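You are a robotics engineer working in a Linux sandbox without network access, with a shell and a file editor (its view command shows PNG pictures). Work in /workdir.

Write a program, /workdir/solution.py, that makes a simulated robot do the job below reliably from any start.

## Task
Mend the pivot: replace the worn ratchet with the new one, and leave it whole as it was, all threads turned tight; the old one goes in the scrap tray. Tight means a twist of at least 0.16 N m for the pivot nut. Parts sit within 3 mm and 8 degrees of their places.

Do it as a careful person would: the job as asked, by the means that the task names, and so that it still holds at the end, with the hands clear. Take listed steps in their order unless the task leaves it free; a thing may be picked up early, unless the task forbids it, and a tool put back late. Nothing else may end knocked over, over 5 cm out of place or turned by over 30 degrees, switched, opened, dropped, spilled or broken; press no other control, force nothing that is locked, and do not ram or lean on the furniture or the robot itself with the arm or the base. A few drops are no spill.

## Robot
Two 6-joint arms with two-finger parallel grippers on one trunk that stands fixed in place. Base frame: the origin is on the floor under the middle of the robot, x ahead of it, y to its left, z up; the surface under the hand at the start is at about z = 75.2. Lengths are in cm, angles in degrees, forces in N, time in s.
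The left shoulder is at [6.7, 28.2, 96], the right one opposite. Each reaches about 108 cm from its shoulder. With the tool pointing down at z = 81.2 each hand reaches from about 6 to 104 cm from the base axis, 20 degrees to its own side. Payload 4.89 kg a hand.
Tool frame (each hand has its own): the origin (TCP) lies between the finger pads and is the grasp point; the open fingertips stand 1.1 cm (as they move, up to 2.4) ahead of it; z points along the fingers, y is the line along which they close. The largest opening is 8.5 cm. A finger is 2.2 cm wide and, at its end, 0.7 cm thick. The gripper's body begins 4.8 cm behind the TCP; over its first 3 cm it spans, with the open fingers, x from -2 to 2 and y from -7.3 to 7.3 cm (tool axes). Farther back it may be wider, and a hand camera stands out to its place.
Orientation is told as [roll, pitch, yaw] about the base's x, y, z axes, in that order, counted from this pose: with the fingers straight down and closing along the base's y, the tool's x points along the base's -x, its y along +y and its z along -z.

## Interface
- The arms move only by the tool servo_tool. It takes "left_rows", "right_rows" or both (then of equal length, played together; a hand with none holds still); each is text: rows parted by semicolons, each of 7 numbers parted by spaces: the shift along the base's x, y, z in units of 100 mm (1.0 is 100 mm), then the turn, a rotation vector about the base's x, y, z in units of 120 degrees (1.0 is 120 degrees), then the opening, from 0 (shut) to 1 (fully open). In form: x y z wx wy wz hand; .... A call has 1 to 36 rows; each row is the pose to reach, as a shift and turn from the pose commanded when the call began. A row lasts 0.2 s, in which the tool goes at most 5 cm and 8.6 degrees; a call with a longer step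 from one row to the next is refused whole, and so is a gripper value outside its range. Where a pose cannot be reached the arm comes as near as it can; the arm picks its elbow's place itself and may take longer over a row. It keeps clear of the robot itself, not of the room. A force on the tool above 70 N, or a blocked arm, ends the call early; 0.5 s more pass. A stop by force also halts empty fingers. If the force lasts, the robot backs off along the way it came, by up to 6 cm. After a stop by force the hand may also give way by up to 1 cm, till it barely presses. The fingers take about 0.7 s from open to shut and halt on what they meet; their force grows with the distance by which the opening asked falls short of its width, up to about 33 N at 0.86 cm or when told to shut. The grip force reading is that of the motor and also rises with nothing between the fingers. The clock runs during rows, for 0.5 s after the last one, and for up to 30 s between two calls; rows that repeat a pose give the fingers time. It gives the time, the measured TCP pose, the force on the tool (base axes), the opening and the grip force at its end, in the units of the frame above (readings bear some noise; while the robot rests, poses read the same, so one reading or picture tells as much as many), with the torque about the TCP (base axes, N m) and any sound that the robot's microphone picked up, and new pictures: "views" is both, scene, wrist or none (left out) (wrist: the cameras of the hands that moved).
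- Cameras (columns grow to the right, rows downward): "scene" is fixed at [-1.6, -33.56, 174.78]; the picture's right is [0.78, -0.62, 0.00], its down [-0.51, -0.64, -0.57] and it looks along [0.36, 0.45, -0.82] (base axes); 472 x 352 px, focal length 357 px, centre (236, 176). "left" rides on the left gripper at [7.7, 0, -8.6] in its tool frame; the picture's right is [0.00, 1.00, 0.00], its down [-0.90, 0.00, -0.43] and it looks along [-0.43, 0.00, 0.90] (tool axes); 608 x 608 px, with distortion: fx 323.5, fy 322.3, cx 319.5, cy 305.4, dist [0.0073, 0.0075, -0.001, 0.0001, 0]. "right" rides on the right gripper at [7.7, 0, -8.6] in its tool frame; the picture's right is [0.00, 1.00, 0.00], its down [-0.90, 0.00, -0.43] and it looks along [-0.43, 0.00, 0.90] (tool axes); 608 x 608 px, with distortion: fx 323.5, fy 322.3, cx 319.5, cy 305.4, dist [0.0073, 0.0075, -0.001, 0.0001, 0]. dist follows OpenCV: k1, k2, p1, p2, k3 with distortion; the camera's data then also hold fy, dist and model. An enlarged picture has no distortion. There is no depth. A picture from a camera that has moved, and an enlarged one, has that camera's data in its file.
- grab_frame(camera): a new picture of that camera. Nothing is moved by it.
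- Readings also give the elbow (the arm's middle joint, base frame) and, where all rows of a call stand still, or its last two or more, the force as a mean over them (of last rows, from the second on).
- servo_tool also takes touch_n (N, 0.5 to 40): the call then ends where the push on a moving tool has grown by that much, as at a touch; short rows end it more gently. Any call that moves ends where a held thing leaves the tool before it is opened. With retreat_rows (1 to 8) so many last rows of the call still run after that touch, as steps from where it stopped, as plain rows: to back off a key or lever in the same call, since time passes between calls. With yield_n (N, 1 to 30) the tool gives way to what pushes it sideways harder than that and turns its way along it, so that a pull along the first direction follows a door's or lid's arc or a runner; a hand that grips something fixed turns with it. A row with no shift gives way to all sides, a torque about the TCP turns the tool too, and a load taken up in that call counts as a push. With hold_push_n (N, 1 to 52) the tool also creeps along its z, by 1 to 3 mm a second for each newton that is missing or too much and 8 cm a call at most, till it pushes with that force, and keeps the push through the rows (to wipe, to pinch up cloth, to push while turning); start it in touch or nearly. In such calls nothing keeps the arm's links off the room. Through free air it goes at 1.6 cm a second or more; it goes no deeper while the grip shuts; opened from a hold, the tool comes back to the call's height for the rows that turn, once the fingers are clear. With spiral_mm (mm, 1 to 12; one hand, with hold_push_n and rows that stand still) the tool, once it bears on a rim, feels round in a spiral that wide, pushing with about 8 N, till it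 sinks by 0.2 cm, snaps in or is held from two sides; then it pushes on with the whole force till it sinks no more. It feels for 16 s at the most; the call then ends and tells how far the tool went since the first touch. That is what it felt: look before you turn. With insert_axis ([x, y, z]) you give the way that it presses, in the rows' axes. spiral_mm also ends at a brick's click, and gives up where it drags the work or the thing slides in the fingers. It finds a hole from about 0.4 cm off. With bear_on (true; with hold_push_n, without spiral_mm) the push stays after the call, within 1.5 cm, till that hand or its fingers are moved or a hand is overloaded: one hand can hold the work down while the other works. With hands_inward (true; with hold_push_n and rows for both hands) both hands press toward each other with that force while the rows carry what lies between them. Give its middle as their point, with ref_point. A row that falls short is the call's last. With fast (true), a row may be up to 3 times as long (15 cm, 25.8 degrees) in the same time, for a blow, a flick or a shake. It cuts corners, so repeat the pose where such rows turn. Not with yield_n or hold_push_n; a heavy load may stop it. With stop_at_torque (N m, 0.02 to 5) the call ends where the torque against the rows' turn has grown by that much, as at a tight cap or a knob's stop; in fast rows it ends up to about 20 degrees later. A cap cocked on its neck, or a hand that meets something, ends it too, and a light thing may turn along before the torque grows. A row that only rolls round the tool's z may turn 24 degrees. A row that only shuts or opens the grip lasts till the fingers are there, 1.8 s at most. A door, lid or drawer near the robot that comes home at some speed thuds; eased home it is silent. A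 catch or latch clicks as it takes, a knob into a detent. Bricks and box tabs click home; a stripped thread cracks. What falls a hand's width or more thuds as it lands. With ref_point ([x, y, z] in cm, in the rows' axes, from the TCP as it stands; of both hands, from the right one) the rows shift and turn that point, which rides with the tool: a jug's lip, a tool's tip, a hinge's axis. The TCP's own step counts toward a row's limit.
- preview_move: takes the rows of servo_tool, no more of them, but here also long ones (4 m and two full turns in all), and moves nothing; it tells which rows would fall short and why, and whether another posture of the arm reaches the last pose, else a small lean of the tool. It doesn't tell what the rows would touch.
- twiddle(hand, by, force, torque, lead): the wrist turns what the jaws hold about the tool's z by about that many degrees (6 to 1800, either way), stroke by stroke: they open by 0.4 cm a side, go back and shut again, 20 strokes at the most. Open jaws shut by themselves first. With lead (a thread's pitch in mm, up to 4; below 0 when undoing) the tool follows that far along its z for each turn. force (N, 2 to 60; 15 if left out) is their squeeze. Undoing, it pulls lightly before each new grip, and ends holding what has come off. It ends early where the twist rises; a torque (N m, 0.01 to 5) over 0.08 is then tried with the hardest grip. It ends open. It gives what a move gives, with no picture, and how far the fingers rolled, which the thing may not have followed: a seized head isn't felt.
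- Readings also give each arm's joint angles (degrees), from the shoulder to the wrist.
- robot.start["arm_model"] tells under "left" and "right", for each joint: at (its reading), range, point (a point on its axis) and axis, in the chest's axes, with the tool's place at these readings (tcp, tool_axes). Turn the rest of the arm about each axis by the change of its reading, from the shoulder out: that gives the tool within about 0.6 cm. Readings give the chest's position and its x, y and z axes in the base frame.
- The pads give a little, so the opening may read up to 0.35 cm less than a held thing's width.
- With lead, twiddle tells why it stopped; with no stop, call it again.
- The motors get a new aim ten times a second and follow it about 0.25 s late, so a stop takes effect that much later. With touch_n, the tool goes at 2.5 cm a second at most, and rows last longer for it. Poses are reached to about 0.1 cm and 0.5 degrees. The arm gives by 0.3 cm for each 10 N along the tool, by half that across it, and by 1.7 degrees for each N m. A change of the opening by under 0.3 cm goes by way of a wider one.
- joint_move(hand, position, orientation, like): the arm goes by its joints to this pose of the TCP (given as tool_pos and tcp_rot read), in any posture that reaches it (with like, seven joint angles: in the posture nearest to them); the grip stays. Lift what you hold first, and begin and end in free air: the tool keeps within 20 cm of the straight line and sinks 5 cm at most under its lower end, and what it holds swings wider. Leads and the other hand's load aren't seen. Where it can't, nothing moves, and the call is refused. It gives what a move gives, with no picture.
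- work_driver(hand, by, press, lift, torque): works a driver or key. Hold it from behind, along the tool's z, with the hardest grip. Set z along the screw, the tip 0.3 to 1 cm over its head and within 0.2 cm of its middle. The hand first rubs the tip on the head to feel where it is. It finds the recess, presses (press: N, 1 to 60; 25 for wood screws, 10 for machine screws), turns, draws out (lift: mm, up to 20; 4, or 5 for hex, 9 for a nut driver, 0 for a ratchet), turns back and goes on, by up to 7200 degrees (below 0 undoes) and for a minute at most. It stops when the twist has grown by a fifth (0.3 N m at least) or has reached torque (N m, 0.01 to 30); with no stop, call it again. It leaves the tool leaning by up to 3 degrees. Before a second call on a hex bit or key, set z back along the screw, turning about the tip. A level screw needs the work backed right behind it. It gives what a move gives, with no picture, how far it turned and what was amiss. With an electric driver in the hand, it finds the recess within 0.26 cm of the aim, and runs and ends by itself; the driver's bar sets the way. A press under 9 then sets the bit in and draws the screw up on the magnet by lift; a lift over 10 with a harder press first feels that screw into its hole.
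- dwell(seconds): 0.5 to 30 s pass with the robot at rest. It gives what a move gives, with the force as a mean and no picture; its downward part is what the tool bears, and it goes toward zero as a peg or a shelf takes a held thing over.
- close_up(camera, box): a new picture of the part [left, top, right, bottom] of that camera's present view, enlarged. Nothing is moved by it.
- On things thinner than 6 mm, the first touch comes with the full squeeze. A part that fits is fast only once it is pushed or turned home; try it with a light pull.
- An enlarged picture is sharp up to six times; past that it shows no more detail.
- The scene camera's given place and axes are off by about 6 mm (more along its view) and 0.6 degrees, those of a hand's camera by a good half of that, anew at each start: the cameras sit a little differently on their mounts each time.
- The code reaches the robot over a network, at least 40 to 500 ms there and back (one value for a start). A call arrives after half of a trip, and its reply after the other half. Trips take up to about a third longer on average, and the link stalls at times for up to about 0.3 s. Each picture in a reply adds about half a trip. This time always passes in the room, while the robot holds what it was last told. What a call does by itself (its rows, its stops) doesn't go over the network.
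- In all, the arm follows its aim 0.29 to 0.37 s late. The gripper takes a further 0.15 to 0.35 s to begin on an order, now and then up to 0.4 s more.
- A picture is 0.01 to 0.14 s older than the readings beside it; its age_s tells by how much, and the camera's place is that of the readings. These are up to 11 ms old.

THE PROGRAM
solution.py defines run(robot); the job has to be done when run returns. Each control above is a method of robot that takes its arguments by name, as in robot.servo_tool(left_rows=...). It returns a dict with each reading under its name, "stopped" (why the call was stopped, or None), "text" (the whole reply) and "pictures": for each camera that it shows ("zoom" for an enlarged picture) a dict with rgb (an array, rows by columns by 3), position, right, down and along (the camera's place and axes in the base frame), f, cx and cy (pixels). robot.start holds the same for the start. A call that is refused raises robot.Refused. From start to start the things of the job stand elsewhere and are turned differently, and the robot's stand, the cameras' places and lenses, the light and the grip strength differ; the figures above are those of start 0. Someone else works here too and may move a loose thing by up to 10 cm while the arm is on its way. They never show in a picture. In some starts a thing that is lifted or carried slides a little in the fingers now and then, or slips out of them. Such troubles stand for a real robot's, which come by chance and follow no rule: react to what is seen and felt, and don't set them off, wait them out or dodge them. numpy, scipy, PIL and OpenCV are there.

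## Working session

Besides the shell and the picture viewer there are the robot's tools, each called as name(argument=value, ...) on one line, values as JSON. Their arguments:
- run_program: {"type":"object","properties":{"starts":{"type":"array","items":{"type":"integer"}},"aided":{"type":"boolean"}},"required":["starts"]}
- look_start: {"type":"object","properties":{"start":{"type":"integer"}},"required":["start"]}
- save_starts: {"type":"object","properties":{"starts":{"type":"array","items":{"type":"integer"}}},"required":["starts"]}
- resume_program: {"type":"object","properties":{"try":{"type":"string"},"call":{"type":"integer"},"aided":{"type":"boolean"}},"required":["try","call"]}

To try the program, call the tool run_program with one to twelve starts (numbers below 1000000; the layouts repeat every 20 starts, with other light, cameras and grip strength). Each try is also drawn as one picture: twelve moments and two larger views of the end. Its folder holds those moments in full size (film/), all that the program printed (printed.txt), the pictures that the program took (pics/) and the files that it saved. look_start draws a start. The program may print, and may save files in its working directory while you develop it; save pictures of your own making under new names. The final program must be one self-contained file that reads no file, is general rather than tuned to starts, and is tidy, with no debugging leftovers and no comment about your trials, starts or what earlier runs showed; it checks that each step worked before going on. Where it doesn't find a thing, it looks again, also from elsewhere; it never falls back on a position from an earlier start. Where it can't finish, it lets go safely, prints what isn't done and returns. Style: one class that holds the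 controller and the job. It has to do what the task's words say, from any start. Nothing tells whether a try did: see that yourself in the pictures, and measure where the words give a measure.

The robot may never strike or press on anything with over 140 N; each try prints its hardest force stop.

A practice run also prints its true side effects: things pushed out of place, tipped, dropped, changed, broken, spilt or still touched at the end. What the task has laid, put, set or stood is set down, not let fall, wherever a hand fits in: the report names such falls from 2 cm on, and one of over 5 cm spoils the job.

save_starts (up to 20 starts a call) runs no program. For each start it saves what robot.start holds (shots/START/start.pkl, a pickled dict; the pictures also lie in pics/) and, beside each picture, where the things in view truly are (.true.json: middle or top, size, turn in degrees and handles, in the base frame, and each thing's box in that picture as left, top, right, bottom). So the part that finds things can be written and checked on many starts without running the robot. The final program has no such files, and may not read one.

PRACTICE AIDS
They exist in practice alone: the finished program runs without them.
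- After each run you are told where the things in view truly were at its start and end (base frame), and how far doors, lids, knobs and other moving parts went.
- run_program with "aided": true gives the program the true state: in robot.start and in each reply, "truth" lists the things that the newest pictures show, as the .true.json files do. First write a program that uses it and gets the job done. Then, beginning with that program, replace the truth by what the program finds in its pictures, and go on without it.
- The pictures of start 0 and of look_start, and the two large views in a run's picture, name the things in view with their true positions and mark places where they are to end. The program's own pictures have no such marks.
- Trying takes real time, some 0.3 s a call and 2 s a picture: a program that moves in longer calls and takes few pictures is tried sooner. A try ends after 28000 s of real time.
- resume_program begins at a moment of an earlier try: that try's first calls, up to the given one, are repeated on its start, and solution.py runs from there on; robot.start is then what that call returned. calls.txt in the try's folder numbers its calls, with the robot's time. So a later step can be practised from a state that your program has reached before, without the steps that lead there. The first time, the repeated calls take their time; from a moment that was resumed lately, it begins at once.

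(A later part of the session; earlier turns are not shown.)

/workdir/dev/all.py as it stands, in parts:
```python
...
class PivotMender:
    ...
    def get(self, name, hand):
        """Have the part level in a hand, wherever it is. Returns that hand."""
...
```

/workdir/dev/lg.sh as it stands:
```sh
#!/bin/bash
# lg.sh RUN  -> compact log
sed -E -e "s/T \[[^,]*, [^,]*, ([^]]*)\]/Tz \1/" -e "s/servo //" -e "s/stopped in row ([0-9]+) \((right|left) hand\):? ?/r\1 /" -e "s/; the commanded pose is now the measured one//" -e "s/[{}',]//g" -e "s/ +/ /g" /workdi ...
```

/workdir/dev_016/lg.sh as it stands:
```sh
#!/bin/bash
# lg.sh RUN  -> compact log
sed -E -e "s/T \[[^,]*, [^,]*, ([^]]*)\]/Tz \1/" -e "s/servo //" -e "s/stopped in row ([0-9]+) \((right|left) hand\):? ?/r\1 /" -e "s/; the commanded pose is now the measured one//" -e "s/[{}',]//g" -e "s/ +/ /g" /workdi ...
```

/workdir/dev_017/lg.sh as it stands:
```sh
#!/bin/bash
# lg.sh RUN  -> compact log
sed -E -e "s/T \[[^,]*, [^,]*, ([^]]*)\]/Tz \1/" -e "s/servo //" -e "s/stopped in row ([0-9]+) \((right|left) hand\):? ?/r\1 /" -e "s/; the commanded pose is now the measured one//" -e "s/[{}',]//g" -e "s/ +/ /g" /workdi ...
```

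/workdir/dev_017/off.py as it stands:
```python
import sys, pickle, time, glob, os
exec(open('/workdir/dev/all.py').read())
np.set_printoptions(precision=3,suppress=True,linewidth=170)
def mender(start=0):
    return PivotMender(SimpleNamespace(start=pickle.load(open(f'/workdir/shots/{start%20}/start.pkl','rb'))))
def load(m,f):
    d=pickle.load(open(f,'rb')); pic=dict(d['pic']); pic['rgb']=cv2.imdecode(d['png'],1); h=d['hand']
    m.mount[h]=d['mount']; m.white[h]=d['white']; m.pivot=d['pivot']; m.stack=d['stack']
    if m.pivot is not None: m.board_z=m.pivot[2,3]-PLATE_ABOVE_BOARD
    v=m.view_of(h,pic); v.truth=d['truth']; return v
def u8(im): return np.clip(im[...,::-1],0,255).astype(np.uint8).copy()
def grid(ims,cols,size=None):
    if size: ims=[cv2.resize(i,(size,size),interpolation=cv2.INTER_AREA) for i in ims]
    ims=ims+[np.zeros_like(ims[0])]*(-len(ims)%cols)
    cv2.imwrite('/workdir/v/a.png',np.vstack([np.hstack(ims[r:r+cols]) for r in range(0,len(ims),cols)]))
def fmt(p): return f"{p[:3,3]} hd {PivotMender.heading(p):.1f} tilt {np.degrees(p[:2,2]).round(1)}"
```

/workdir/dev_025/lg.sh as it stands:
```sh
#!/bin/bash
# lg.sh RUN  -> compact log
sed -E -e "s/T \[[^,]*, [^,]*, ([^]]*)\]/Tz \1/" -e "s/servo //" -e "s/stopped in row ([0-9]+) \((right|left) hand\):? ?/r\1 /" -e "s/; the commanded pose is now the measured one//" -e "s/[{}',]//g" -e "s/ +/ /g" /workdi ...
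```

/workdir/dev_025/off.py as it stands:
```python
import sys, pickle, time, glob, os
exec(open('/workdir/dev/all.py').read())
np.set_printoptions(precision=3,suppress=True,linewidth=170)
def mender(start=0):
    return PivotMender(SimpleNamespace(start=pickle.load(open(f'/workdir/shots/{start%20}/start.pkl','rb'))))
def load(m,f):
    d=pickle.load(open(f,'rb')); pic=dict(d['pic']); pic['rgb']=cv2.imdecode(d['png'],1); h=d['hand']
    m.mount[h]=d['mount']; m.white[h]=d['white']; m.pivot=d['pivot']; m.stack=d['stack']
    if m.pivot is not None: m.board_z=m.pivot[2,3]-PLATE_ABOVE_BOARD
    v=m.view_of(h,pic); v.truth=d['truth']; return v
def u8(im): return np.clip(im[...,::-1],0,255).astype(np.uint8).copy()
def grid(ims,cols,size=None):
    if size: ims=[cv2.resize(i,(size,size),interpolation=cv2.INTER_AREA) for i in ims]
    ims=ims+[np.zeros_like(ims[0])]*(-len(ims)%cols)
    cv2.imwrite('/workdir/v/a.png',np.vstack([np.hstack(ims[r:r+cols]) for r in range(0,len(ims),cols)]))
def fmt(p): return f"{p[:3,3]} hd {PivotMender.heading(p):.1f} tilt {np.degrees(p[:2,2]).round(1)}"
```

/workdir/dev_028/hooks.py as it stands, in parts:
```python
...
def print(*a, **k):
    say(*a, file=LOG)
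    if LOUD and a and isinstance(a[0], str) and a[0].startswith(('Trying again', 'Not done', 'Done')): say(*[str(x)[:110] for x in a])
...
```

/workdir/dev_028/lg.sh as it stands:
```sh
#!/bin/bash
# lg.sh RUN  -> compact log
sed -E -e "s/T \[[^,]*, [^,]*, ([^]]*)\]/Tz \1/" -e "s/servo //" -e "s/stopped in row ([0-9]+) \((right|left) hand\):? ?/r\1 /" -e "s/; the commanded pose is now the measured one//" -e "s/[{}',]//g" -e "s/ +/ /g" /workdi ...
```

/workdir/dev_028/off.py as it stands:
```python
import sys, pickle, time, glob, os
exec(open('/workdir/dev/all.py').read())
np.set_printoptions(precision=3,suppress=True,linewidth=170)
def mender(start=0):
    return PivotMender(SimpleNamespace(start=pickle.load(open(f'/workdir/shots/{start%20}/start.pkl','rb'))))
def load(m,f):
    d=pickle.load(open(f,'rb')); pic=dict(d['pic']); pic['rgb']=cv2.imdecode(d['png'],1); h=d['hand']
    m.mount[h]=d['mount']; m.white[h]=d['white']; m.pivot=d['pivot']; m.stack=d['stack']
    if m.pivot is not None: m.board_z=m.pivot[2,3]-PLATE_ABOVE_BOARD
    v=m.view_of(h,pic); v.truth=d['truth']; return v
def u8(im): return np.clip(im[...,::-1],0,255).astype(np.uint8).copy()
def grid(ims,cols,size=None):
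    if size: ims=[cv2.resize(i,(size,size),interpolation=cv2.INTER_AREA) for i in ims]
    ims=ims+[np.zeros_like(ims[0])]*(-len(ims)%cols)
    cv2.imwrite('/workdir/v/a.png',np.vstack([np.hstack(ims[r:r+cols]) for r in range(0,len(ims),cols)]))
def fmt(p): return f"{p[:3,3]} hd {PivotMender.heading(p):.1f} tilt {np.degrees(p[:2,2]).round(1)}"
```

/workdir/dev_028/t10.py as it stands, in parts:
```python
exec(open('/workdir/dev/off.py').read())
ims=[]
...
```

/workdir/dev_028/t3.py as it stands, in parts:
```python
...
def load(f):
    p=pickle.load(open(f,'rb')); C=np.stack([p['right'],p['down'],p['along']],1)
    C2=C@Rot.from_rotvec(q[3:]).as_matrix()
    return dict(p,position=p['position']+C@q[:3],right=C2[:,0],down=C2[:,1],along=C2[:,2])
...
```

```bash
cd /workdir; dev/lg.sh 029_start0 170 | awk '/^#367 /,/^#400 /' | grep -v "^ *see" | cut -c1-170 | head -50
```

```text
#367 t=929 r [30.98 -53.2 111.84] [-0.2 -6.3 77.8] F [-0.3 -0.5 -0.2] Tz 0.02 o 5.69 g 0.0 heard: thud
DROP visor carrier from [-12. -58. 9.]
Trying again: let go of the visor carrier on purpose.
#368 t=930 r [34.78 -51.51 111.85] [0.0 0.2 89.9] F [0.4 0.5 0.6] Tz -0.01 o 8.49 g 0.0 
 changes v53 v369 [[16.0 -49.0] [-14.0 -47.0] [9.0 -37.0] [-6.0 -41.0] [-1.0 -40.0] [2.0 -47.0] [-4.0 -46.0] [-35.0 -37.0]]
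 guesses v370 ref 53 visor carrier at [-14.2 -46.6 -26.7] 5 cpu 13.7 (truth array([-14.1 -46.4 -27.8]) 180)
#371 t=946 r [45.93 -51.55 111.78] [0.2 0.2 89.9] F [0.0 0.4 0.1] Tz 0.05 o 8.49 g 0.1 
#373 t=948 r [34.74 -51.56 111.76] [-0.1 0.1 89.9] F [-0.6 0.2 0.0] Tz -0.01 o 8.49 g 0.1 
 RECOGNISED visor carrier [ 29.5 -43.1 75.3] lean 1 (truth [28.7 -42.2 75.3] 180)
 plan visor carrier [-13.276 -47.337 -28.158] right -48.11706628701148 0.0
#374 t=955 r [42.72 8.94 112.17] [-0.1 0.3 92.6] F [0.1 0.5 -0.1] Tz -0.03 o 8.49 g 0.1 
#376 t=961 r [29.47 -43.22 111.85] [0.3 0.2 -48.1] F [-0.5 -0.1 -0.4] Tz 0.01 o 5.27 g 0.0 
#377 t=963 r [29.62 -43.1 88.41] [0.0 0.0 -48.1] F [1.1 -0.6 0.2] Tz 0.02 o 5.27 g 0.1 
#379 t=966 r [29.51 -43.22 83.92] [0.1 0.0 -48.1] F [0.1 0.2 -0.7] Tz -0.02 o 4.42 g 0.0 touch_n: 8.0 
Trying again: the right hand cannot go that way.
#380 t=969 r [29.52 -43.33 111.76] [0.1 -0.1 -48.1] F [-0.6 -0.5 0.8] Tz 0.02 o 4.42 g 0.1 
#381 t=974 r [34.72 -51.64 111.9] [-0.1 -0.3 89.9] F [0.9 0.3 -0.1] Tz -0.03 o 8.51 g 0.1 
 changes v53 v382 [[16.0 -49.0] [-14.0 -47.0] [9.0 -37.0] [-7.0 -41.0] [-1.0 -40.0] [1.0 -47.0] [-3.0 -24.0]]
 guesses v383 ref 53 visor carrier at [-13.9 -46.9 -26.7] 5 cpu 15.7 (truth array([-14.1 -46.4 -27.8]) 180)
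#384 t=992 r [45.92 -51.59 111.7] [0.1 -0.2 89.8] F [0.0 0.7 1.0] Tz 0.03 o 8.51 g 0.0 
#386 t=994 r [34.83 -51.66 111.8] [-0.2 -0.3 89.8] F [0.6 -0.2 0.1] Tz -0.02 o 8.51 g 0.1 
 RECOGNISED visor carrier [ 29.5 -43.2 75.5] lean 1 (truth [28.7 -42.2 75.3] 180)
 plan visor carrier [-13.258 -47.409 -27.987] right 107.67655565454692 0.0
#387 t=1001 r [42.54 9.08 111.97] [0.2 0.2 92.6] F [0.2 0.5 0.2] Tz 0.0 o 8.51 g 0.2 
#389 t=1006 r [29.6 -43.23 111.91] [-0.1 -0.2 107.6] F [-0.3 0.0 1.0] Tz -0.01 o 5.23 g 0.1 
#390 t=1008 r [29.64 -43.21 88.57] [0.1 -0.1 107.6] F [-0.4 -0.3 -0.2] Tz -0.03 o 5.23 g 0.2 
#392 t=1011 r [29.59 -43.19 83.98] [0.0 0.0 107.6] F [-1.4 0.7 -0.7] Tz 0.01 o 4.32 g 0.1 touch_n: 8.0 
Trying again: the right hand cannot go that way.
#393 t=1014 r [29.47 -43.13 111.78] [0.0 0.0 107.6] F [0.0 -0.2 0.6] Tz -0.01 o 4.32 g 0.0 
#394 t=1016 r [35.02 -51.71 111.74] [0.2 0.2 90.4] F [0.4 -0.7 0.4] Tz 0.01 o 8.52 g 0.1 
 changes v53 v395 [[16.0 -49.0] [-14.0 -46.0] [9.0 -37.0] [-1.0 -40.0] [-6.0 -41.0] [1.0 -46.0] [-25.0 -48.0]]
 guesses v396 ref 53 visor carrier at [-14.4 -46.4 -26.7] 5 cpu 15.5 (truth array([-14.1 -46.4 -27.8]) 180)
#397 t=1033 r [46.01 -51.71 111.92] [0.3 0.3 90.4] F [-0.3 -0.2 -0.5] Tz 0.0 o 8.52 g 0.1 
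#399 t=1035 r [34.85 -51.76 111.84] [-0.2 0.2 89.9] F [0.4 0.2 -0.4] Tz 0.0 o 8.52 g 0.0 
 RECOGNISED visor carrier [ 29.5 -43.2 75.4] lean 1 (truth [28.7 -42.2 75.3] 180)
 plan visor carrier [-13.272 -47.403 -28.044] right 62.78395529426041 0.0
#400 t=1041 r [42.52 8.81 112.01] [-0.1 0.2 92.7] F [0.4 0.2 -0.5] Tz 0.03 o 8.52 g 0.1 
```

```bash
cd /workdir; sed -n '379,380p' runs/029_start0/calls.txt | cut -c1-700; grep -B1 "cannot go\|does not reach" runs/029_start*/log.txt | grep "#" | sed -E -e "s/T \[[^]]*\]//" -e "s/runs.029_//" -e "s/.log.txt//" | cut -c1-200
```

```text
379 966.3 s servo_tool
380 969.1 s servo_tool
start0-#283 t=661 servo r [32.87, -44.71, 78.31] [0.0, 0.1, 89.6] F [0.0, -0.1, 0.9]  o 4.41 g 0.1 {'touch_n': 4.0}  
start0-#300 t=712 servo r [32.85, -44.83, 78.56] [-0.1, 0.0, -57.5] F [0.2, 0.0, 0.6]  o 4.42 g 0.1 {'touch_n': 4.0}  
start0-#317 t=761 servo r [32.63, -44.52, 79.13] [-0.1, 0.0, 47.4] F [-0.6, 0.4, -0.4]  o 4.93 g 0.0 {'touch_n': 4.0}  
start0-#333 t=804 servo r [32.46, -43.58, 79.78] [-0.1, -0.2, 17.6] F [0.2, 0.3, -0.9]  o 6.92 g 0.1 {'touch_n': 8.0}  
start0-#379 t=966 servo r [29.51, -43.22, 83.92] [0.1, 0.0, -48.1] F [0.1, 0.2, -0.7]  o 4.42 g 0.0 {'touch_n': 8.0}  
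start0-#392 t=1011 servo r [29.59, -43.19, 83.98] [0.0, 0.0, 107.6] F [-1.4, 0.7, -0.7]  o 4.32 g 0.1 {'touch_n': 8.0}  
start0-#406 t=1052 servo r [28.2, -42.72, 85.25] [0.2, -0.1, 62.6] F [-0.6, 0.0, -0.7]  o 6.92 g 0.0 {'touch_n': 8.0}  
start0-#419 t=1093 servo r [29.59, -42.49, 84.01] [0.1, 0.1, 2.6] F [-0.9, 0.9, -0.8]  o 5.49 g 0.1 {'touch_n': 8.0}  
start0-#432 t=1135 servo r [29.6, -43.17, 83.84] [-0.2, 0.1, -27.5] F [0.6, -0.4, 0.5]  o 4.31 g 0.2 {'touch_n': 8.0}  
start7-#235 t=584 servo r [25.32, -17.71, 96.88] [0.1, -35.9, 45.8] F [0.8, -0.5, -0.5]  o 6.08 g 0.0 {'touch_n': 8.0}  
start8-#271 t=723 servo r [29.33, -12.38, 92.11] [0.0, -36.0, 46.6] F [-0.7, -0.5, 0.7]  o 6.07 g 0.1 {'touch_n': 8.0}  
```

```bash
cd /workdir; python3 - <<'EOF'
import pickle, numpy as np
np.set_printoptions(precision=2,suppress=True,linewidth=200)
s=pickle.load(open('shots/0/start.pkl','rb'))
for k,v in s['arm_model']['right'].items(): print(k,np.array(v))
EOF
dev/lg.sh 029_start0 170 | awk '/^#25[0-9] /,/^#367 /' | grep -v "^ *see" | grep -B4 -A1 "Trying" | cut -c1-170 | head -60
```

```text
at [24.68 -9.66  0.   79.63 69.97 90.   24.68]
range [[-170.  170.]
 [ -95.  112.]
 [   0.    0.]
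 [   2.  164.]
 [ -66.  273.]
 [-170.  170.]
 [-175.  175.]]
point [[  6.   -42.     0.  ]
 [  0.24 -29.46   0.  ]
 [  0.24 -29.46   0.  ]
 [ -0.77 -44.34  41.9 ]
 [ 32.69 -28.96  55.32]
 [ 27.39 -17.42  55.32]
 [ 36.47 -13.25  45.32]]
axis [[ 0.    0.    1.  ]
 [-0.42  0.91  0.  ]
 [ 0.    0.    0.  ]
 [-0.42  0.91  0.  ]
 [ 0.42 -0.91  0.  ]
 [-0.91 -0.42  0.  ]
 [ 0.    0.   -1.  ]]
slides [False False False False False False False]
tcp [ 36.47 -13.25  31.12]
tool_axes [[-1.  0.  0.]
 [ 0.  1.  0.]
 [ 0.  0. -1.]]
#279 t=655 r [32.76 -44.66 81.36] [0.0 0.1 89.6] F [-0.1 0.7 -0.4] Tz 0.02 o 4.41 g 0.0 touch_n: 8.0 
#281 t=658 r [32.86 -44.75 78.96] [0.0 0.1 89.6] F [0.2 -0.4 -0.1] Tz 0.01 o 4.41 g 0.2 touch_n: 8.0 
#282 t=659 r [32.87 -44.71 78.31] [0.0 0.1 89.6] F [-0.1 0.8 0.0] Tz 0.0 o 4.41 g 0.1 touch_n: 4.0 
#283 t=661 r [32.87 -44.71 78.31] [0.0 0.1 89.6] F [0.0 -0.1 0.9] Tz -0.02 o 4.41 g 0.1 touch_n: 4.0 
Trying again: the right hand does not reach its goal.
#284 t=664 r [32.89 -44.75 111.83] [-0.1 0.1 89.6] F [0.6 -0.2 -0.2] Tz 0.0 o 4.41 g 0.1 
--
#296 t=707 r [32.73 -44.75 81.38] [-0.1 0.0 -57.5] F [1.1 0.4 -0.4] Tz -0.02 o 4.42 g 0.1 touch_n: 8.0 
#298 t=710 r [32.74 -44.75 79.03] [-0.1 0.0 -57.5] F [-0.8 0.0 0.1] Tz -0.02 o 4.42 g 0.0 touch_n: 8.0 
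#299 t=711 r [32.85 -44.83 78.55] [-0.1 0.0 -57.5] F [0.5 0.5 1.2] Tz -0.01 o 4.42 g 0.0 touch_n: 4.0 
#300 t=712 r [32.85 -44.83 78.56] [-0.1 0.0 -57.5] F [0.2 0.0 0.6] Tz 0.0 o 4.42 g 0.1 touch_n: 4.0 
Trying again: the right hand does not reach its goal.
#301 t=715 r [32.82 -44.77 111.91] [-0.1 -0.1 -57.5] F [0.2 0.3 -0.5] Tz 0.03 o 4.42 g 0.1 
--
#313 t=756 r [32.6 -44.5 81.46] [-0.1 0.0 47.9] F [0.7 -0.1 0.8] Tz 0.02 o 4.93 g 0.1 touch_n: 8.0 
#315 t=759 r [32.63 -44.52 79.13] [-0.1 0.0 47.4] F [0.1 0.6 -0.2] Tz 0.02 o 4.93 g 0.1 touch_n: 8.0 
#316 t=760 r [32.63 -44.53 79.13] [-0.1 0.0 47.4] F [-0.3 0.1 0.1] Tz -0.01 o 4.93 g 0.0 touch_n: 4.0 
#317 t=761 r [32.63 -44.52 79.13] [-0.1 0.0 47.4] F [-0.6 0.4 -0.4] Tz -0.03 o 4.93 g 0.0 touch_n: 4.0 
Trying again: the right hand does not reach its goal.
#318 t=764 r [32.57 -44.61 111.93] [-0.2 -0.1 47.4] F [0.5 -0.4 0.1] Tz 0.0 o 4.93 g 0.0 
--
#328 t=797 r [32.33 -43.49 88.12] [0.1 0.4 17.9] F [0.4 0.1 -0.5] Tz 0.04 o 7.79 g 0.0 
#330 t=801 r [32.52 -43.62 80.93] [-0.3 0.1 17.9] F [-0.4 -0.6 -0.5] Tz -0.01 o 6.92 g 0.0 touch_n: 8.0 
#332 t=803 r [32.45 -43.57 79.76] [0.0 -0.3 17.5] F [-0.3 0.3 -0.4] Tz 0.0 o 6.92 g 0.1 touch_n: 8.0 
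#333 t=804 r [32.46 -43.58 79.78] [-0.1 -0.2 17.6] F [0.2 0.3 -0.9] Tz -0.01 o 6.92 g 0.1 touch_n: 8.0 
Trying again: the right hand does not reach its goal.
#334 t=807 r [32.37 -43.75 111.96] [-0.1 -0.2 17.5] F [-0.9 -0.3 1.1] Tz 0.01 o 6.92 g 0.0 
--
#341 t=833 r [42.79 8.81 112.22] [0.0 0.1 92.7] F [0.6 1.0 -0.7] Tz 0.02 o 8.53 g 0.1 
#343 t=838 r [33.43 -43.68 111.95] [0.0 0.2 -27.0] F [0.1 -0.4 0.0] Tz -0.01 o 7.74 g 0.0 
#344 t=841 r [33.38 -43.6 87.92] [-0.2 0.2 -27.4] F [1.0 -0.1 0.5] Tz 0.0 o 7.74 g 0.0 
#346 t=845 r [33.31 -43.58 81.62] [0.0 0.3 -27.2] F [0.2 -1.1 0.6] Tz 0.0 o 6.81 g 0.0 touch_n: 8.0 STOP r7 touch 
Trying again: the right hand met something on its way down.
#347 t=848 r [33.22 -43.57 111.94] [-0.1 -0.3 -27.3] F [-0.2 -0.3 -0.4] Tz -0.01 o 6.81 g 0.1 
```

```bash
cd /workdir; python3 - <<'EOF'
import glob,pickle,re
last=None
for f in sorted(glob.glob('/workdir/runs/029_start2/v*.pkl'),key=lambda s:int(re.findall(r'v(\d+)',s)[-1])):
    t=pickle.load(open(f,'rb'))['truth'].get('cloth caddy')
    if t and (last is None or t['centre']!=last): print(f[-9:],t['centre'],t['yaw'],t['tilt'],t.get('size')); last=t['centre']
EOF
dev/lg.sh 029_start2 170 | awk '/^#102 /,/^#215 /' | grep -v "^ *see" | cut -c1-150 | grep -E "plan|RECOG|Trying|STOP|DROP|parking| o [0-3]\.[0-9]+ g [23]" | head -50
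```

```text
/v011.pkl [52.0, -43.2, 77.0] -90.0 0 [17.0, 49.0, 4.0]
/v157.pkl [69.9, -60.4, 77.0] 1.0 0 [17.0, 49.0, 4.0]
DROP pivot nut from [ 7. -24. -16.]
Trying again: let go of the pivot nut on purpose.
 RECOGNISED pivot nut [ 54.1 -33.3 76.2] lean 16 (truth [54.1 -33.3 76.3] 16)
 plan pivot nut [ 6.184 -22.441 -27.39 ] right 105.25295482056248 0.0
#117 t=228 r [54.21 -33.76 81.26] [-0.1 0.1 105.3] F [0.3 0.1 0.9] Tz 0.0 o 3.79 g 0.3 touch_n: 8.0 STOP r11 touch 
Trying again: a finger met something beside the pivot nut.
 RECOGNISED pivot nut [ 54.1 -33.3 76.2] lean 15 (truth [54.1 -33.3 76.3] 17)
 plan pivot nut [ 6.194 -22.472 -27.399] right 75.25295482056254 0.0
#132 t=254 r [54.0 -33.95 81.24] [-0.1 0.1 75.2] F [-0.2 -1.3 1.6] Tz 0.0 o 3.81 g 0.0 touch_n: 8.0 STOP r12 touch 
Trying again: a finger met something beside the pivot nut.
 RECOGNISED pivot nut [ 54.1 -33.3 76.3] lean 16 (truth [54.1 -33.3 76.3] 17)
 plan pivot nut [ 6.178 -22.449 -27.355] right 0.7430378092645924 0.0
#146 t=279 r [54.06 -33.29 78.06] [0.0 0.1 0.6] F [0.7 -0.7 0.4] Tz 0.0 o 3.89 g 0.1 touch_n: 4.0 STOP r9 touch 
 parking pivot nut [ 13.099 -47.545 -27.252] 90.0
#154 t=301 r [60.19 -58.2 77.84] [-16.5 0.2 90.8] F [1.4 -0.5 0.2] Tz 0.1 o 2.66 g 40.5 touch_n: 3.0 STOP r13 touch 
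 parking pivot cover [ 3.804 -51.785 -27.244] 90.0
#171 t=339 r [51.85 -62.34 77.14] [-0.2 -0.2 90.1] F [-0.6 -0.3 0.3] Tz -0.01 o 5.19 g 40.7 touch_n: 3.0 STOP r16 touch 
 parking visor carrier [ -6.092 -53.509 -27.244] 90.0
DROP visor carrier from [ -2. -21. -4.]
Trying again: let go of the visor carrier on purpose.
 RECOGNISED visor carrier [ 47.7 -37.8 75.4] lean 2 (truth [49.0 -37.8 75.3] 0)
 plan visor carrier [ -0.397 -27.359 -27.995] right 3.968748948343176 0.0
 parking damper ring [ -5.916 -51.084 -27.244] 90.0
#338 t=1180 r [42.17 -61.52 77.42] [0.0 -0.2 89.9] F [-0.5 0.2 -0.3] Tz -0.01 o 2.62 g 41.0 touch_n: 3.0 STOP r16 touch 
#355 t=1222 l [31.96 4.68 78.64] [0.1 0.0 -0.7] F [0.2 0.0 0.6] Tz -0.03 o 4.0 g 41.2 touch_n: 3.0 STOP r10 touch 
#373 t=1260 r [31.11 -29.02 80.64] [0.1 0.1 0.4] F [0.2 -0.4 0.0] Tz -0.02 o 3.99 g 39.9 touch_n: 8.0 
#375 t=1266 r [48.09 -10.39 110.08] [1.1 1.0 91.5] F [1.4 0.3 0.2] Tz -0.01 o 3.99 g 39.9 
#378 t=1269 r [48.12 -10.19 108.79] [1.1 1.0 91.5] F [0.3 -0.1 0.6] Tz 0.0 o 3.99 g 40.8 touch_n: 3.0 STOP r7 touch 
#379 t=1271 r [48.13 -10.21 108.75] [1.1 1.0 91.5] F [-0.5 -1.9 -1.1] Tz -0.02 o 3.99 g 40.9 touch_n: 5.0 STOP r4 touch 
#388 t=1281 r [47.32 -10.27 108.89] [0.8 1.1 92.0] F [-0.5 -0.2 -0.2] Tz 0.01 o 3.99 g 40.0 touch_n: 2.0 STOP r7 touch 
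#391 t=1290 r [48.04 -10.32 105.33] [1.2 0.8 91.5] F [-0.2 -0.8 1.5] Tz 0.01 o 3.99 g 40.0 touch_n: 3.0 STOP r35 touch 
DROP damper ring from [-1. -7. 5.]
Trying again: let go of the damper ring on purpose.
Trying again: the damper ring is nowhere to be seen.
Trying again: the damper ring is nowhere to be seen.
Trying again: the damper ring is nowhere to be seen.
Trying again: the damper ring is nowhere to be seen.
Trying again: the damper ring is nowhere to be seen.
Trying again: the damper ring is nowhere to be seen.
Trying again: the damper ring is nowhere to be seen.
Trying again: the damper ring is nowhere to be seen.
Trying again: the damper ring is nowhere to be seen.
Trying again: the damper ring is nowhere to be seen.
```

```bash
cd /workdir; dev/lg.sh 029_start2 190 | awk '/^#140 /,/^#158 /' | cut -c1-190; python3 - <<'EOF'
exec(open('/workdir/dev/off.py').read())
m=mender(0); ims=[]
for n in (143,145,157,159):
    for k in (n,n-1,n+1):
        f=f'/workdir/runs/029_start2/v{k:03d}.pkl'
        if os.path.exists(f):
            im=u8(load(m,f).image); cv2.putText(im,str(k),(5,30),0,1,(0,255,255),2); ims.append(im); break
grid(ims,4,400)
EOF
```

```text
#140 t=268 r [54.06 -33.27 111.92] [0.0 0.0 0.6] F [0.5 0.3 0.1] Tz 0.03 o 4.86 g 0.1 
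#141 t=271 r [54.0 -33.37 88.74] [0.0 0.1 0.6] F [-0.2 0.2 0.4] Tz -0.02 o 4.86 g 0.0 
 see v[142] pivot nut: match 0.71 support 0.78 [ 54.06 -33.207 75.91 ] hd -0.5 tilt [ 0.9 -16.6] (truth [54.1 -33.3 76.3] -106.0 17)
#143 t=275 r [54.1 -33.39 81.96] [0.0 0.0 0.7] F [-0.6 -0.1 0.4] Tz 0.01 o 3.89 g 0.1 touch_n: 8.0 
 see v[142 144] pivot nut: match 0.71 support 0.74 [ 54.111 -33.197 75.759] hd -0.6 tilt [ 0.6 -16.8] (truth [54.1 -33.3 76.3] -106.0 17)
#145 t=277 r [54.18 -33.33 79.42] [0.0 0.1 0.7] F [0.8 0.4 -0.3] Tz -0.02 o 3.89 g 0.1 touch_n: 8.0 
#146 t=279 r [54.06 -33.29 78.06] [0.0 0.1 0.6] F [0.7 -0.7 0.4] Tz 0.0 o 3.89 g 0.1 touch_n: 4.0 STOP r9 touch 
#147 t=285 r [54.05 -33.24 78.18] [-0.2 0.0 0.5] F [-0.6 2.0 3.5] Tz -0.15 o 2.85 g 41.1 
#148 t=287 r [54.05 -33.35 79.65] [0.7 -0.1 0.6] F [0.3 0.1 -4.2] Tz 0.03 o 2.83 g 41.5 touch_n: 8.0 
 parking pivot nut [ 13.099 -47.545 -27.252] 90.0
#149 t=291 r [60.1 -58.24 86.15] [0.8 -0.5 90.1] F [0.2 -1.0 -4.7] Tz 0.04 o 2.66 g 41.1 
#150 t=292 r [60.1 -58.22 85.95] [0.8 -0.5 90.1] F [0.3 0.3 -4.6] Tz 0.0 o 2.66 g 40.7 touch_n: 8.0 
#151 t=293 r [60.19 -58.33 86.21] [-16.4 -0.7 90.3] F [0.7 -0.6 -5.3] Tz 0.0 o 2.66 g 40.6 
#152 t=296 r [60.15 -58.26 82.07] [-16.4 -0.7 90.3] F [0.8 -0.1 -3.9] Tz 0.0 o 2.66 g 40.7 touch_n: 8.0 
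#153 t=298 r [60.16 -58.26 79.29] [-16.4 0.0 90.3] F [-0.1 -1.4 -3.7] Tz -0.07 o 2.66 g 40.3 touch_n: 3.0 
#154 t=301 r [60.19 -58.2 77.84] [-16.5 0.2 90.8] F [1.4 -0.5 0.2] Tz 0.1 o 2.66 g 40.5 touch_n: 3.0 STOP r13 touch 
#155 t=302 r [60.17 -58.24 77.89] [-17.1 -0.5 90.3] F [0.3 -0.6 0.1] Tz 0.01 o 3.77 g 0.1 
#156 t=304 r [58.96 -58.26 81.67] [-17.1 -0.6 90.3] F [0.1 0.5 -0.1] Tz 0.02 o 3.77 g 0.0 
 see v[157] pivot nut: match 0.60 support 0.71 [ 60.171 -58.307 75.15 ] hd 89.5 tilt [-0.1 2.1] (truth [60.2 -58.2 75.5] -21.0 0)
== state157 real 577s stack [worn ratchet damper ring visor carrier pivot cover] held right: None left: None pivot [ 47.894 -10.681 103.089] hd 90.3 tilt [1. 1.]
===== step 3: take off the pivot cover
#158 t=306 r [56.71 -58.36 88.68] [-17.2 -0.5 90.3] F [0.4 0.2 -0.4] Tz 0.0 o 8.54 g 0.0 
```

View /workdir/v/a.png

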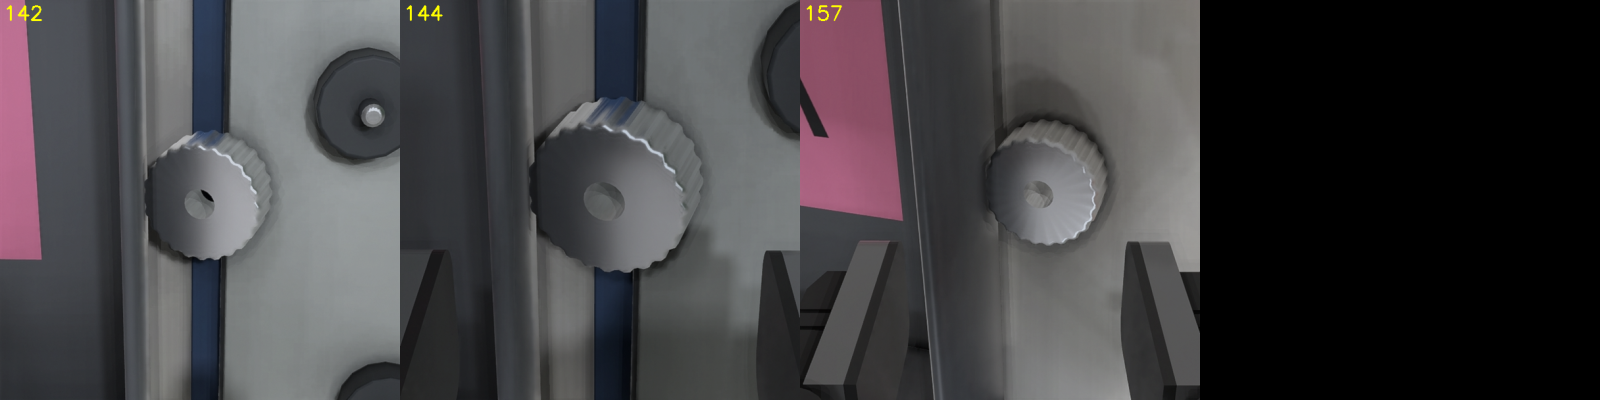

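```bash
cd /workdir; dev/lg.sh 029_start2 190 | awk '/^#407 /,/nowhere/' | grep -E "changes|guesses|see" | cut -c1-170 | head -24; echo; dev/lg.sh 029_start1 190 | awk '/^#256 /,/nowhere/' | grep -E "changes|guesses|see" | cut -c1-170 | head -16
python3 - <<'EOF'
import re,glob,numpy as np
for d in sorted(glob.glob('/workdir/runs/029_start*'))[:12]:
    for h in 'rl':
        z=[float(m[1]) for m in re.finditer(r'servo %s .*? F \[[^,]*, [^,]*, ([^\]]*)\].* g 0\.[01]  *\n'%h,open(d+'/log.txt').read())]
        print(h,len(z),round(np.mean(z),2),round(np.std(z),2),end=' | ')
    print()
EOF
```

```text
 see v[410] damper ring: match 0.33 support 0.47 [ 48.092 -9.522 103.93 ] hd 91.7 tilt [ 0.6 -0.2] 
 guesses v413 ref None damper ring at [0. 0. 1.2] 0 cpu 0.7 
 changes v58 v415 [[-9.0 -33.0] [-8.0 -33.0] [-8.0 -33.0] [-8.0 -33.0] [-8.0 -33.0] [-9.0 -33.0] [-9.0 -33.0] [-9.0 -33.0]]
 guesses v416 ref 58 damper ring at [ -9.3 -33. -26.7] 0 cpu 0.6 (truth array([ 5. -9.5 -26.1]) 90)
 guesses v417 ref 58 damper ring at [ -7.7 -33. -26.7] 0 cpu 0.6 (truth array([ 5. -9.5 -26.1]) 90)
 guesses v418 ref 58 damper ring at [ -7.9 -33. -26.7] 0 cpu 0.5 (truth array([ 5. -9.5 -26.1]) 90)
 guesses v419 ref 58 damper ring at [ -8.1 -33. -26.7] 0 cpu 0.5 (truth array([ 5. -9.5 -26.1]) 90)
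 changes v60 v421 [[-16.0 16.0] [-17.0 -19.0] [-6.0 -23.0] [3.0 -22.0] [-7.0 -12.0] [-9.0 9.0] [7.0 -15.0] [-1.0 7.0]]
 guesses v422 ref 60 damper ring at [-16.8 -18.8 -26.7] 0 cpu 0.6 
 guesses v423 ref 60 damper ring at [ -5.6 -22.6 -26.7] 0 cpu 0.7 
 guesses v424 ref 60 damper ring at [ 2.6 -22.4 -26.7] 0 cpu 0.5 
 guesses v425 ref 60 damper ring at [ -7. -12.2 -26.7] 0 cpu 0.6 
 changes v62 v427 [[-13.0 -32.0] [-15.0 -32.0] [-15.0 -32.0] [-15.0 -32.0] [-15.0 -32.0] [-15.0 -32.0] [-14.0 -32.0] [-14.0 -32.0]]
 guesses v428 ref 62 damper ring at [-12.9 -32. -26.7] 0 cpu 0.9 (truth array([ 5. -9.5 -26.1]) 90)
 guesses v429 ref 62 damper ring at [-15.3 -32. -26.7] 0 cpu 0.6 (truth array([ 5. -9.5 -26.1]) 90)
 guesses v430 ref 62 damper ring at [-15.1 -32. -26.7] 0 cpu 0.6 (truth array([ 5. -9.5 -26.1]) 90)
 guesses v431 ref 62 damper ring at [-14.9 -32. -26.7] 0 cpu 0.7 (truth array([ 5. -9.5 -26.1]) 90)
 changes v49 v435 [[-12.0 -29.0] [-15.0 -28.0] [-15.0 -28.0] [-15.0 -28.0] [-16.0 -28.0] [-16.0 -28.0] [-16.0 -28.0] [-16.0 -28.0]]
 guesses v436 ref 49 damper ring at [-11.9 -28.7 -26.7] 0 cpu 0.4 (truth array([ 5. -9.5 -26.1]) 90)
 guesses v437 ref 49 damper ring at [-14.9 -28.5 -26.7] 0 cpu 0.6 (truth array([ 5. -9.5 -26.1]) 90)
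 guesses v438 ref 49 damper ring at [-15.1 -28.5 -26.7] 0 cpu 0.4 (truth array([ 5. -9.5 -26.1]) 90)
 guesses v439 ref 49 damper ring at [-15.3 -28.5 -26.7] 0 cpu 0.6 (truth array([ 5. -9.5 -26.1]) 90)
 changes v45 v441 [[-17.0 15.0] [-2.0 2.0] [21.0 11.0] [20.0 21.0] [35.0 15.0] [23.0 4.0] [18.0 -10.0] [34.0 1.0]]
 guesses v442 ref 45 damper ring at [ -1.9 2.2 -26.7] 0 cpu 0.6 (truth array([ 5. -9.5 -26.1]) 90)

 see v[259] damper ring: match 0.29 support 0.49 [ 48.031 0.232 104.083] hd 89.8 tilt [ 0.5 -2. ] 
 guesses v262 ref None damper ring at [0. 0. 1.2] 0 cpu 0.7 (truth array([ 1.8 -8.8 -2.8]) 33)
 changes v49 v265 [[-16.0 16.0] [-17.0 -19.0]]
 guesses v266 ref 49 damper ring at [-16.7 -19. -26.7] 0 cpu 0.7 (truth array([ 1.8 -8.8 -2.8]) 33)
 changes v60 v269 [[0.0 -19.0] [-16.0 16.0] [-17.0 -19.0] [0.0 8.0] [12.0 -17.0]]
 guesses v270 ref 60 damper ring at [-16.7 -18.6 -26.7] 0 cpu 0.7 (truth array([ 1.8 -8.8 -2.8]) 33)
 guesses v271 ref 60 damper ring at [ 0.1 7.8 -26.7] 0 cpu 0.7 (truth array([ 1.8 -8.8 -2.8]) 33)
 guesses v272 ref 60 damper ring at [ 12.1 -16.8 -26.7] 0 cpu 0.7 (truth array([ 1.8 -8.8 -2.8]) 33)
 changes v45 v275 [[-16.0 15.0]]
 changes v58 v278 [[0.0 -19.0] [-17.0 -18.0] [-1.0 -8.0] [-13.0 -5.0] [-3.0 -42.0]]
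 guesses v279 ref 58 damper ring at [-17.2 -18. -26.7] 0 cpu 0.6 (truth array([ 1.8 -8.8 -2.8]) 33)
 guesses v280 ref 58 damper ring at [ -1. -8. -26.7] 0 cpu 0.6 (truth array([ 1.8 -8.8 -2.8]) 33)
 guesses v281 ref 58 damper ring at [-13.2 -5.4 -26.7] 0 cpu 0.7 (truth array([ 1.8 -8.8 -2.8]) 33)
 guesses v282 ref 58 damper ring at [ -3. -42. -26.7] 0 cpu 0.7 (truth array([ 1.8 -8.8 -2.8]) 33)
 changes v47 v285 [[-16.0 15.0]]
 changes v62 v288 [[0.0 -19.0] [-17.0 -18.0] [2.0 -9.0] [-20.0 -27.0]]
r 148 0.05 0.5 | l 28 0.02 0.44 | 
r 309 0.0 0.53 | l 187 0.03 0.51 | 
r 214 -0.01 0.52 | l 117 -0.02 0.48 | 
r 124 -0.02 0.48 | l 21 -0.1 0.55 | 
r 291 0.01 0.49 | l 168 -0.04 0.52 | 
r 99 -0.03 0.49 | l 12 -0.13 0.36 | 
r 140 0.06 0.56 | l 19 -0.19 0.43 | 
r 245 -0.01 0.49 | l 116 -0.02 0.52 | 
r 114 0.02 0.46 | l 24 -0.02 0.43 | 
r 191 0.02 0.47 | l 20 0.01 0.37 | 
r 163 0.01 0.48 | l 21 -0.19 0.4 | 
r 126 0.09 0.55 | l 20 0.02 0.38 | 
```

```bash
cd /workdir; dev/lg.sh 029_start5 200 | awk '/^#198 /,/^#262 /' | cut -c1-175 | sed -E 's/\(truth/(tr/; s/ touch_n://' | head -75
```

```text
#198 t=408 r [44.58 -5.07 110.56] [1.1 0.7 82.4] F [0.0 0.3 -0.3] Tz 0.02 o 6.46 g 0.0 heard: thud
DROP new ratchet from [-5. -5. 7.]
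Trying again: let go of the new ratchet on purpose.
#199 t=410 r [47.78 -0.08 111.52] [0.1 -0.1 104.8] F [-1.2 0.3 0.6] Tz 0.0 o 7.11 g 0.1 
 see v[200] new ratchet: match 0.29 support 0.32 [ 47.986 -0.528 103.476] hd 95.8 tilt [ 1.1 -0.2] (tr [40.1 -23.5 77.7] 20.0 60)
#201 t=412 r [48.11 -0.57 123.81] [-0.3 -0.1 90.0] F [0.3 1.0 -0.9] Tz -0.01 o 8.51 g 0.1 
 guesses v203 ref None new ratchet at [0. 0. 0.5] 5 cpu 1.9 (tr array([ -8. -22.1 -25.4]) 60)
#204 t=415 r [55.45 -0.5 123.85] [-0.2 -0.1 90.1] F [-0.1 -0.2 -0.6] Tz 0.0 o 8.51 g 0.1 
#206 t=416 r [48.12 -0.63 123.62] [-0.3 -0.1 90.0] F [-0.7 0.4 0.4] Tz -0.03 o 8.51 g 0.0 
 see v[203 205] new ratchet: match 0.30 support 0.33 [ 47.279 -3.73 102.772] hd -61.4 tilt [ 2.1 -12.1] (tr [40.1 -23.5 77.7] 20.0 60)
#207 t=419 r [28.03 -3.85 111.96] [-0.2 0.0 90.0] F [0.5 0.3 -0.1] Tz 0.01 o 8.51 g 0.0 
 changes v63 v208 [[-16.0 17.0] [-45.0 -23.0] [-6.0 9.0] [-17.0 -18.0] [-7.0 -23.0] [-10.0 12.0] [-7.0 -10.0] [-2.0 26.0]]
 guesses v209 ref 63 new ratchet at [ -5.9 8.7 -26.8] 5 cpu 2.0 (tr array([ -8. -22.1 -25.4]) 60)
#210 t=423 r [28.23 -14.95 111.67] [-0.1 -0.2 90.1] F [-0.4 0.3 -0.2] Tz 0.0 o 8.51 g 0.1 
#212 t=425 r [28.14 -3.81 111.85] [-0.1 0.1 90.1] F [-0.3 0.3 0.5] Tz -0.01 o 8.51 g 0.1 
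 see v[209 211] new ratchet: match 0.20 support 0.16 [39.492 7.319 79.598] hd 27.7 tilt [27.7 42.8] (tr [40.1 -23.5 77.7] 20.0 60)
 see v[209 211] new ratchet: match 0.17 support 0.17 [39.201 7.759 78.932] hd 69.3 tilt [27.3 45.8] (tr [40.1 -23.5 77.7] 20.0 60)
 guesses v213 ref 63 new ratchet at [-16.9 -17.9 -26.8] 0 cpu 1.9 (tr array([ -8. -22.1 -25.4]) 60)
 guesses v214 ref 63 new ratchet at [ -6.5 -23.1 -26.8] 5 cpu 2.4 (tr array([ -8. -22.1 -25.4]) 60)
#215 t=432 r [28.25 -14.83 111.91] [-0.1 -0.2 90.1] F [-0.2 -0.8 0.6] Tz -0.01 o 8.51 g 0.2 
#217 t=433 r [27.98 -3.41 111.81] [0.0 0.2 90.1] F [-1.1 -1.2 0.2] Tz 0.0 o 8.51 g 0.0 
 see v[214 216] new ratchet: match 0.47 support 0.35 [ 36.587 -23.944 78.251] hd -72.5 tilt [ -0.5 -54.9] (tr [40.1 -23.5 77.7] 20.0 60)
 see v[214 216] new ratchet: match 0.55 support 0.86 [ 40.154 -23.719 77.412] hd 72.3 tilt [-2.2 49.4] (tr [40.1 -23.5 77.7] 20.0 60)
 see v[214 216] new ratchet: match 0.45 support 0.86 [ 40.153 -23.719 77.412] hd 110.7 tilt [-2.2 49.4] (tr [40.1 -23.5 77.7] 20.0 60)
 see v[214 216] new ratchet: match 0.27 support 0.44 [ 40.487 -22.905 76.845] hd -144.8 tilt [-21. -26.7] (tr [40.1 -23.5 77.7] 20.0 60)
 see v[214 216] new ratchet: match 0.26 support 0.35 [ 40.459 -23.004 76.772] hd -146.7 tilt [-18.8 -19.1] (tr [40.1 -23.5 77.7] 20.0 60)
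 RECOGNISED new ratchet [ 40.1 -23.4 77.6] lean 60 (tr [40.1 -23.5 77.7] 60)
 plan new ratchet [ -7.983 -22.279 -25.673] right 92.51436547423032 0.0
#218 t=437 r [40.21 -23.03 111.95] [0.0 -0.2 92.3] F [-0.1 0.0 0.0] Tz -0.01 o 6.04 g 0.1 
#219 t=440 r [40.23 -22.82 89.95] [0.3 0.0 92.8] F [0.4 0.2 0.3] Tz 0.01 o 6.04 g 0.0 
 see v[220] new ratchet: match 0.62 support 0.90 [ 40.091 -23.698 77.63 ] hd 72.2 tilt [-2.1 49.5] (tr [40.1 -23.5 77.7] 20.0 60)
#221 t=443 r [40.26 -22.95 82.94] [0.3 0.0 92.8] F [0.4 -0.4 0.3] Tz 0.02 o 5.11 g 0.1 8.0 
 see v[220 222] new ratchet: match 0.61 support 0.64 [ 40.291 -23.678 77.566] hd 60.4 tilt [-3. 49.4] (tr [40.1 -23.5 77.7] 20.0 60)
#223 t=445 r [40.21 -22.87 80.67] [0.3 0.0 92.8] F [0.5 -0.4 0.3] Tz -0.04 o 5.11 g 0.1 8.0 
#224 t=448 r [40.34 -23.0 79.08] [0.0 0.4 92.3] F [-0.7 -0.8 0.3] Tz 0.02 o 5.11 g 0.1 4.0 
#225 t=449 r [40.4 -22.93 79.06] [0.0 0.4 92.3] F [0.3 1.0 -0.9] Tz -0.02 o 4.01 g 41.8 
#226 t=451 r [40.37 -22.93 80.87] [0.0 0.4 92.3] F [-1.0 0.8 -0.3] Tz 0.01 o 4.01 g 41.9 8.0 
 parking new ratchet [ 13.97 -60.155 -27.256] 0.0
#227 t=466 r [61.99 -61.77 86.5] [0.1 -0.3 -0.1] F [0.0 -0.1 0.3] Tz -0.01 o 4.01 g 41.4 
#228 t=467 r [61.93 -61.82 86.37] [0.0 -0.3 0.0] F [-0.5 0.6 -0.8] Tz 0.01 o 4.01 g 41.5 8.0 
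#229 t=469 r [61.95 -61.75 85.3] [0.5 -36.1 -0.3] F [-0.8 0.2 0.1] Tz 0.01 o 4.01 g 41.9 
#230 t=471 r [61.9 -61.65 82.3] [0.6 -36.0 -0.3] F [0.2 0.6 -0.6] Tz 0.03 o 4.01 g 41.4 8.0 
#231 t=473 r [61.99 -61.78 79.5] [0.5 -36.1 -0.3] F [-0.2 0.1 -0.1] Tz 0.02 o 4.01 g 41.8 3.0 
#232 t=477 r [61.91 -61.71 77.5] [0.5 -36.0 -0.2] F [0.7 0.1 1.0] Tz 0.01 o 4.01 g 41.8 3.0 STOP r16 touch 
#233 t=478 r [61.91 -61.71 77.5] [0.5 -36.0 -0.2] F [0.4 -0.2 0.9] Tz -0.01 o 5.18 g 0.0 
#234 t=479 r [59.55 -61.68 80.73] [0.5 -36.0 -0.2] F [0.6 0.1 -0.4] Tz -0.01 o 5.18 g 0.0 
 see v[235] new ratchet: match 0.71 support 0.87 [ 62.196 -61.585 74.994] hd -13.4 tilt [0.1 0.1] (tr [62.3 -61.7 75.3] -61.0 0)
#236 t=482 r [53.78 -61.87 88.85] [0.9 -35.8 -0.5] F [-0.1 0.3 0.1] Tz 0.03 o 8.5 g 0.1 
#237 t=484 r [53.8 -61.79 111.96] [0.9 -35.7 -0.5] F [0.8 0.4 0.1] Tz 0.04 o 8.5 g 0.0 
#238 t=490 r [47.03 2.92 111.91] [0.2 0.0 104.8] F [-0.6 0.4 0.2] Tz -0.01 o 8.5 g 0.1 
 see v[239] stud and guide pin: match 0.62 support 0.72 [ 48.122 -1.471 103.085] hd 91.3 tilt [1.1 0.9] 
#240 t=495 r [62.25 -61.59 112.16] [0.2 -0.1 0.2] F [0.4 -1.2 -0.9] Tz 0.02 o 6.01 g 0.0 
#241 t=498 r [62.29 -61.59 88.53] [0.1 -0.1 0.3] F [1.0 0.2 1.0] Tz -0.01 o 6.01 g 0.0 
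 see v[242] new ratchet: match 0.94 support 0.92 [ 62.209 -61.599 75.022] hd -13.3 tilt [-0.2 0.2] (tr [62.3 -61.7 75.3] -61.0 0)
#243 t=502 r [62.26 -61.88 81.13] [0.1 -0.1 -0.3] F [0.5 -0.7 -0.1] Tz -0.01 o 5.15 g 0.0 8.0 
 see v[242 244] new ratchet: match 0.90 support 0.86 [ 62.21 -61.584 75.017] hd -13.3 tilt [-0.2 0.1] (tr [62.3 -61.7 75.3] -61.0 0)
#245 t=504 r [62.15 -61.77 78.86] [0.1 -0.1 -0.2] F [1.6 0.9 -0.1] Tz 0.0 o 5.15 g 0.1 8.0 
#246 t=506 r [62.18 -61.77 77.32] [0.1 -0.1 -0.2] F [-0.7 0.3 -0.3] Tz 0.02 o 5.15 g 0.0 4.0 
#247 t=508 r [62.18 -61.77 77.32] [0.1 -0.1 -0.3] F [-0.6 0.1 -0.3] Tz -0.03 o 4.0 g 42.0 
#248 t=510 r [62.33 -61.76 79.12] [0.1 -0.1 -0.2] F [0.9 0.2 0.1] Tz -0.03 o 4.0 g 41.3 8.0 
#249 t=516 r [48.03 -1.62 110.01] [1.0 1.0 91.1] F [-0.4 -0.2 -1.3] Tz -0.02 o 3.88 g 37.7 
#250 t=517 r [48.18 -1.61 110.15] [1.0 1.0 91.6] F [0.5 -0.1 -0.1] Tz 0.0 o 3.88 g 37.6 
 see v[251] new ratchet: match 0.95 support 0.93 [ 48.062 -1.466 107.898] hd 86.7 tilt [0.8 1. ] in tool [ 0.061 0.01 -2.275] hd -4.8 tilt [0.1 0.2] (tr [48.1 -1.5 108.2] 1
#252 t=518 r [48.24 -1.57 109.47] [1.0 1.0 91.6] F [0.3 0.4 0.4] Tz 0.0 o 3.88 g 37.6 
#253 t=520 r [48.35 -1.55 108.79] [1.0 1.0 91.6] F [-0.9 -0.1 0.8] Tz 0.01 o 3.88 g 38.0 3.0 STOP r8 touch 
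#254 t=528 r [48.26 -1.51 105.45] [1.0 0.6 91.6] F [-1.4 2.0 1.5] Tz -0.02 o 3.88 g 37.8 5.0 STOP r32 touch 
 fitted new ratchet seat 0.0 [ 0.109 -0.048 0.114]
#255 t=529 r [48.28 -1.67 105.44] [1.4 0.9 91.1] F [0.3 -0.2 0.1] Tz 0.0 o 5.01 g 0.1 
#256 t=531 r [48.25 -1.64 109.95] [1.3 0.9 91.1] F [0.1 0.4 -0.2] Tz -0.01 o 5.01 g 0.1 
#257 t=532 r [48.32 -0.21 111.56] [0.0 0.3 91.0] F [0.8 -0.6 0.6] Tz 0.0 o 7.01 g 0.0 
 see v[258] new ratchet: match 0.68 support 0.88 [ 48.098 -1.276 103.078] hd 86.8 tilt [ 2.2 -3. ] (tr [48.2 -1.4 103.3] 19.0 4)
== state258 real 932s stack [new ratchet] held right: None left: None pivot [ 48.098 -1.276 103.082] hd 91.3 tilt [1.1 0.9]
===== step 8: put on the damper ring
#259 t=534 r [48.19 3.05 112.23] [-0.1 0.4 91.0] F [0.4 -1.2 -0.5] Tz -0.02 o 8.48 g 0.0 
 see v[260] stud and guide pin: match 0.51 support 0.54 [ 48.189 -1.302 103.081] hd 91.9 tilt [1.1 0.9] 
```

```bash
cd /workdir; cat > dev/helm.py <<'EOF'
import glob,pickle,re,sys,numpy as np
for d in sorted(glob.glob(f'/workdir/runs/{sys.argv[1]}_start*'),key=lambda s:int(s.split('start')[-1])):
    last=None; out=[]; prev=None
    for f in sorted(glob.glob(d+'/v*.pkl'),key=lambda s:int(re.findall(r'v(\d+)',s)[-1])):
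        t=pickle.load(open(f,'rb'))['truth'].get('green helmet'); n=int(re.findall(r'v(\d+)',f)[-1])
        if t:
            if last is None: last=t
            elif abs(t['yaw']-last['yaw'])>=2 or abs(t['tilt']-last['tilt'])>=2: out.append(f"{prev}-{n}: yaw {t['yaw']} tilt {t['tilt']}"); last=t
            prev=n
    print(d.split('/')[-1],out)
EOF
python3 dev/helm.py 029
```

```text
029_start0 ['71-108: yaw -88.0 tilt 1']
029_start1 []
029_start2 ['72-105: yaw -88.0 tilt 2']
029_start3 []
029_start4 []
029_start5 ['75-121: yaw -91.0 tilt 4', '153-162: yaw -89.0 tilt 4']
029_start6 []
029_start7 []
029_start8 ['135-143: yaw -88.0 tilt 2']
029_start9 []
029_start10 []
029_start11 ['73-110: yaw -91.0 tilt 3']
```

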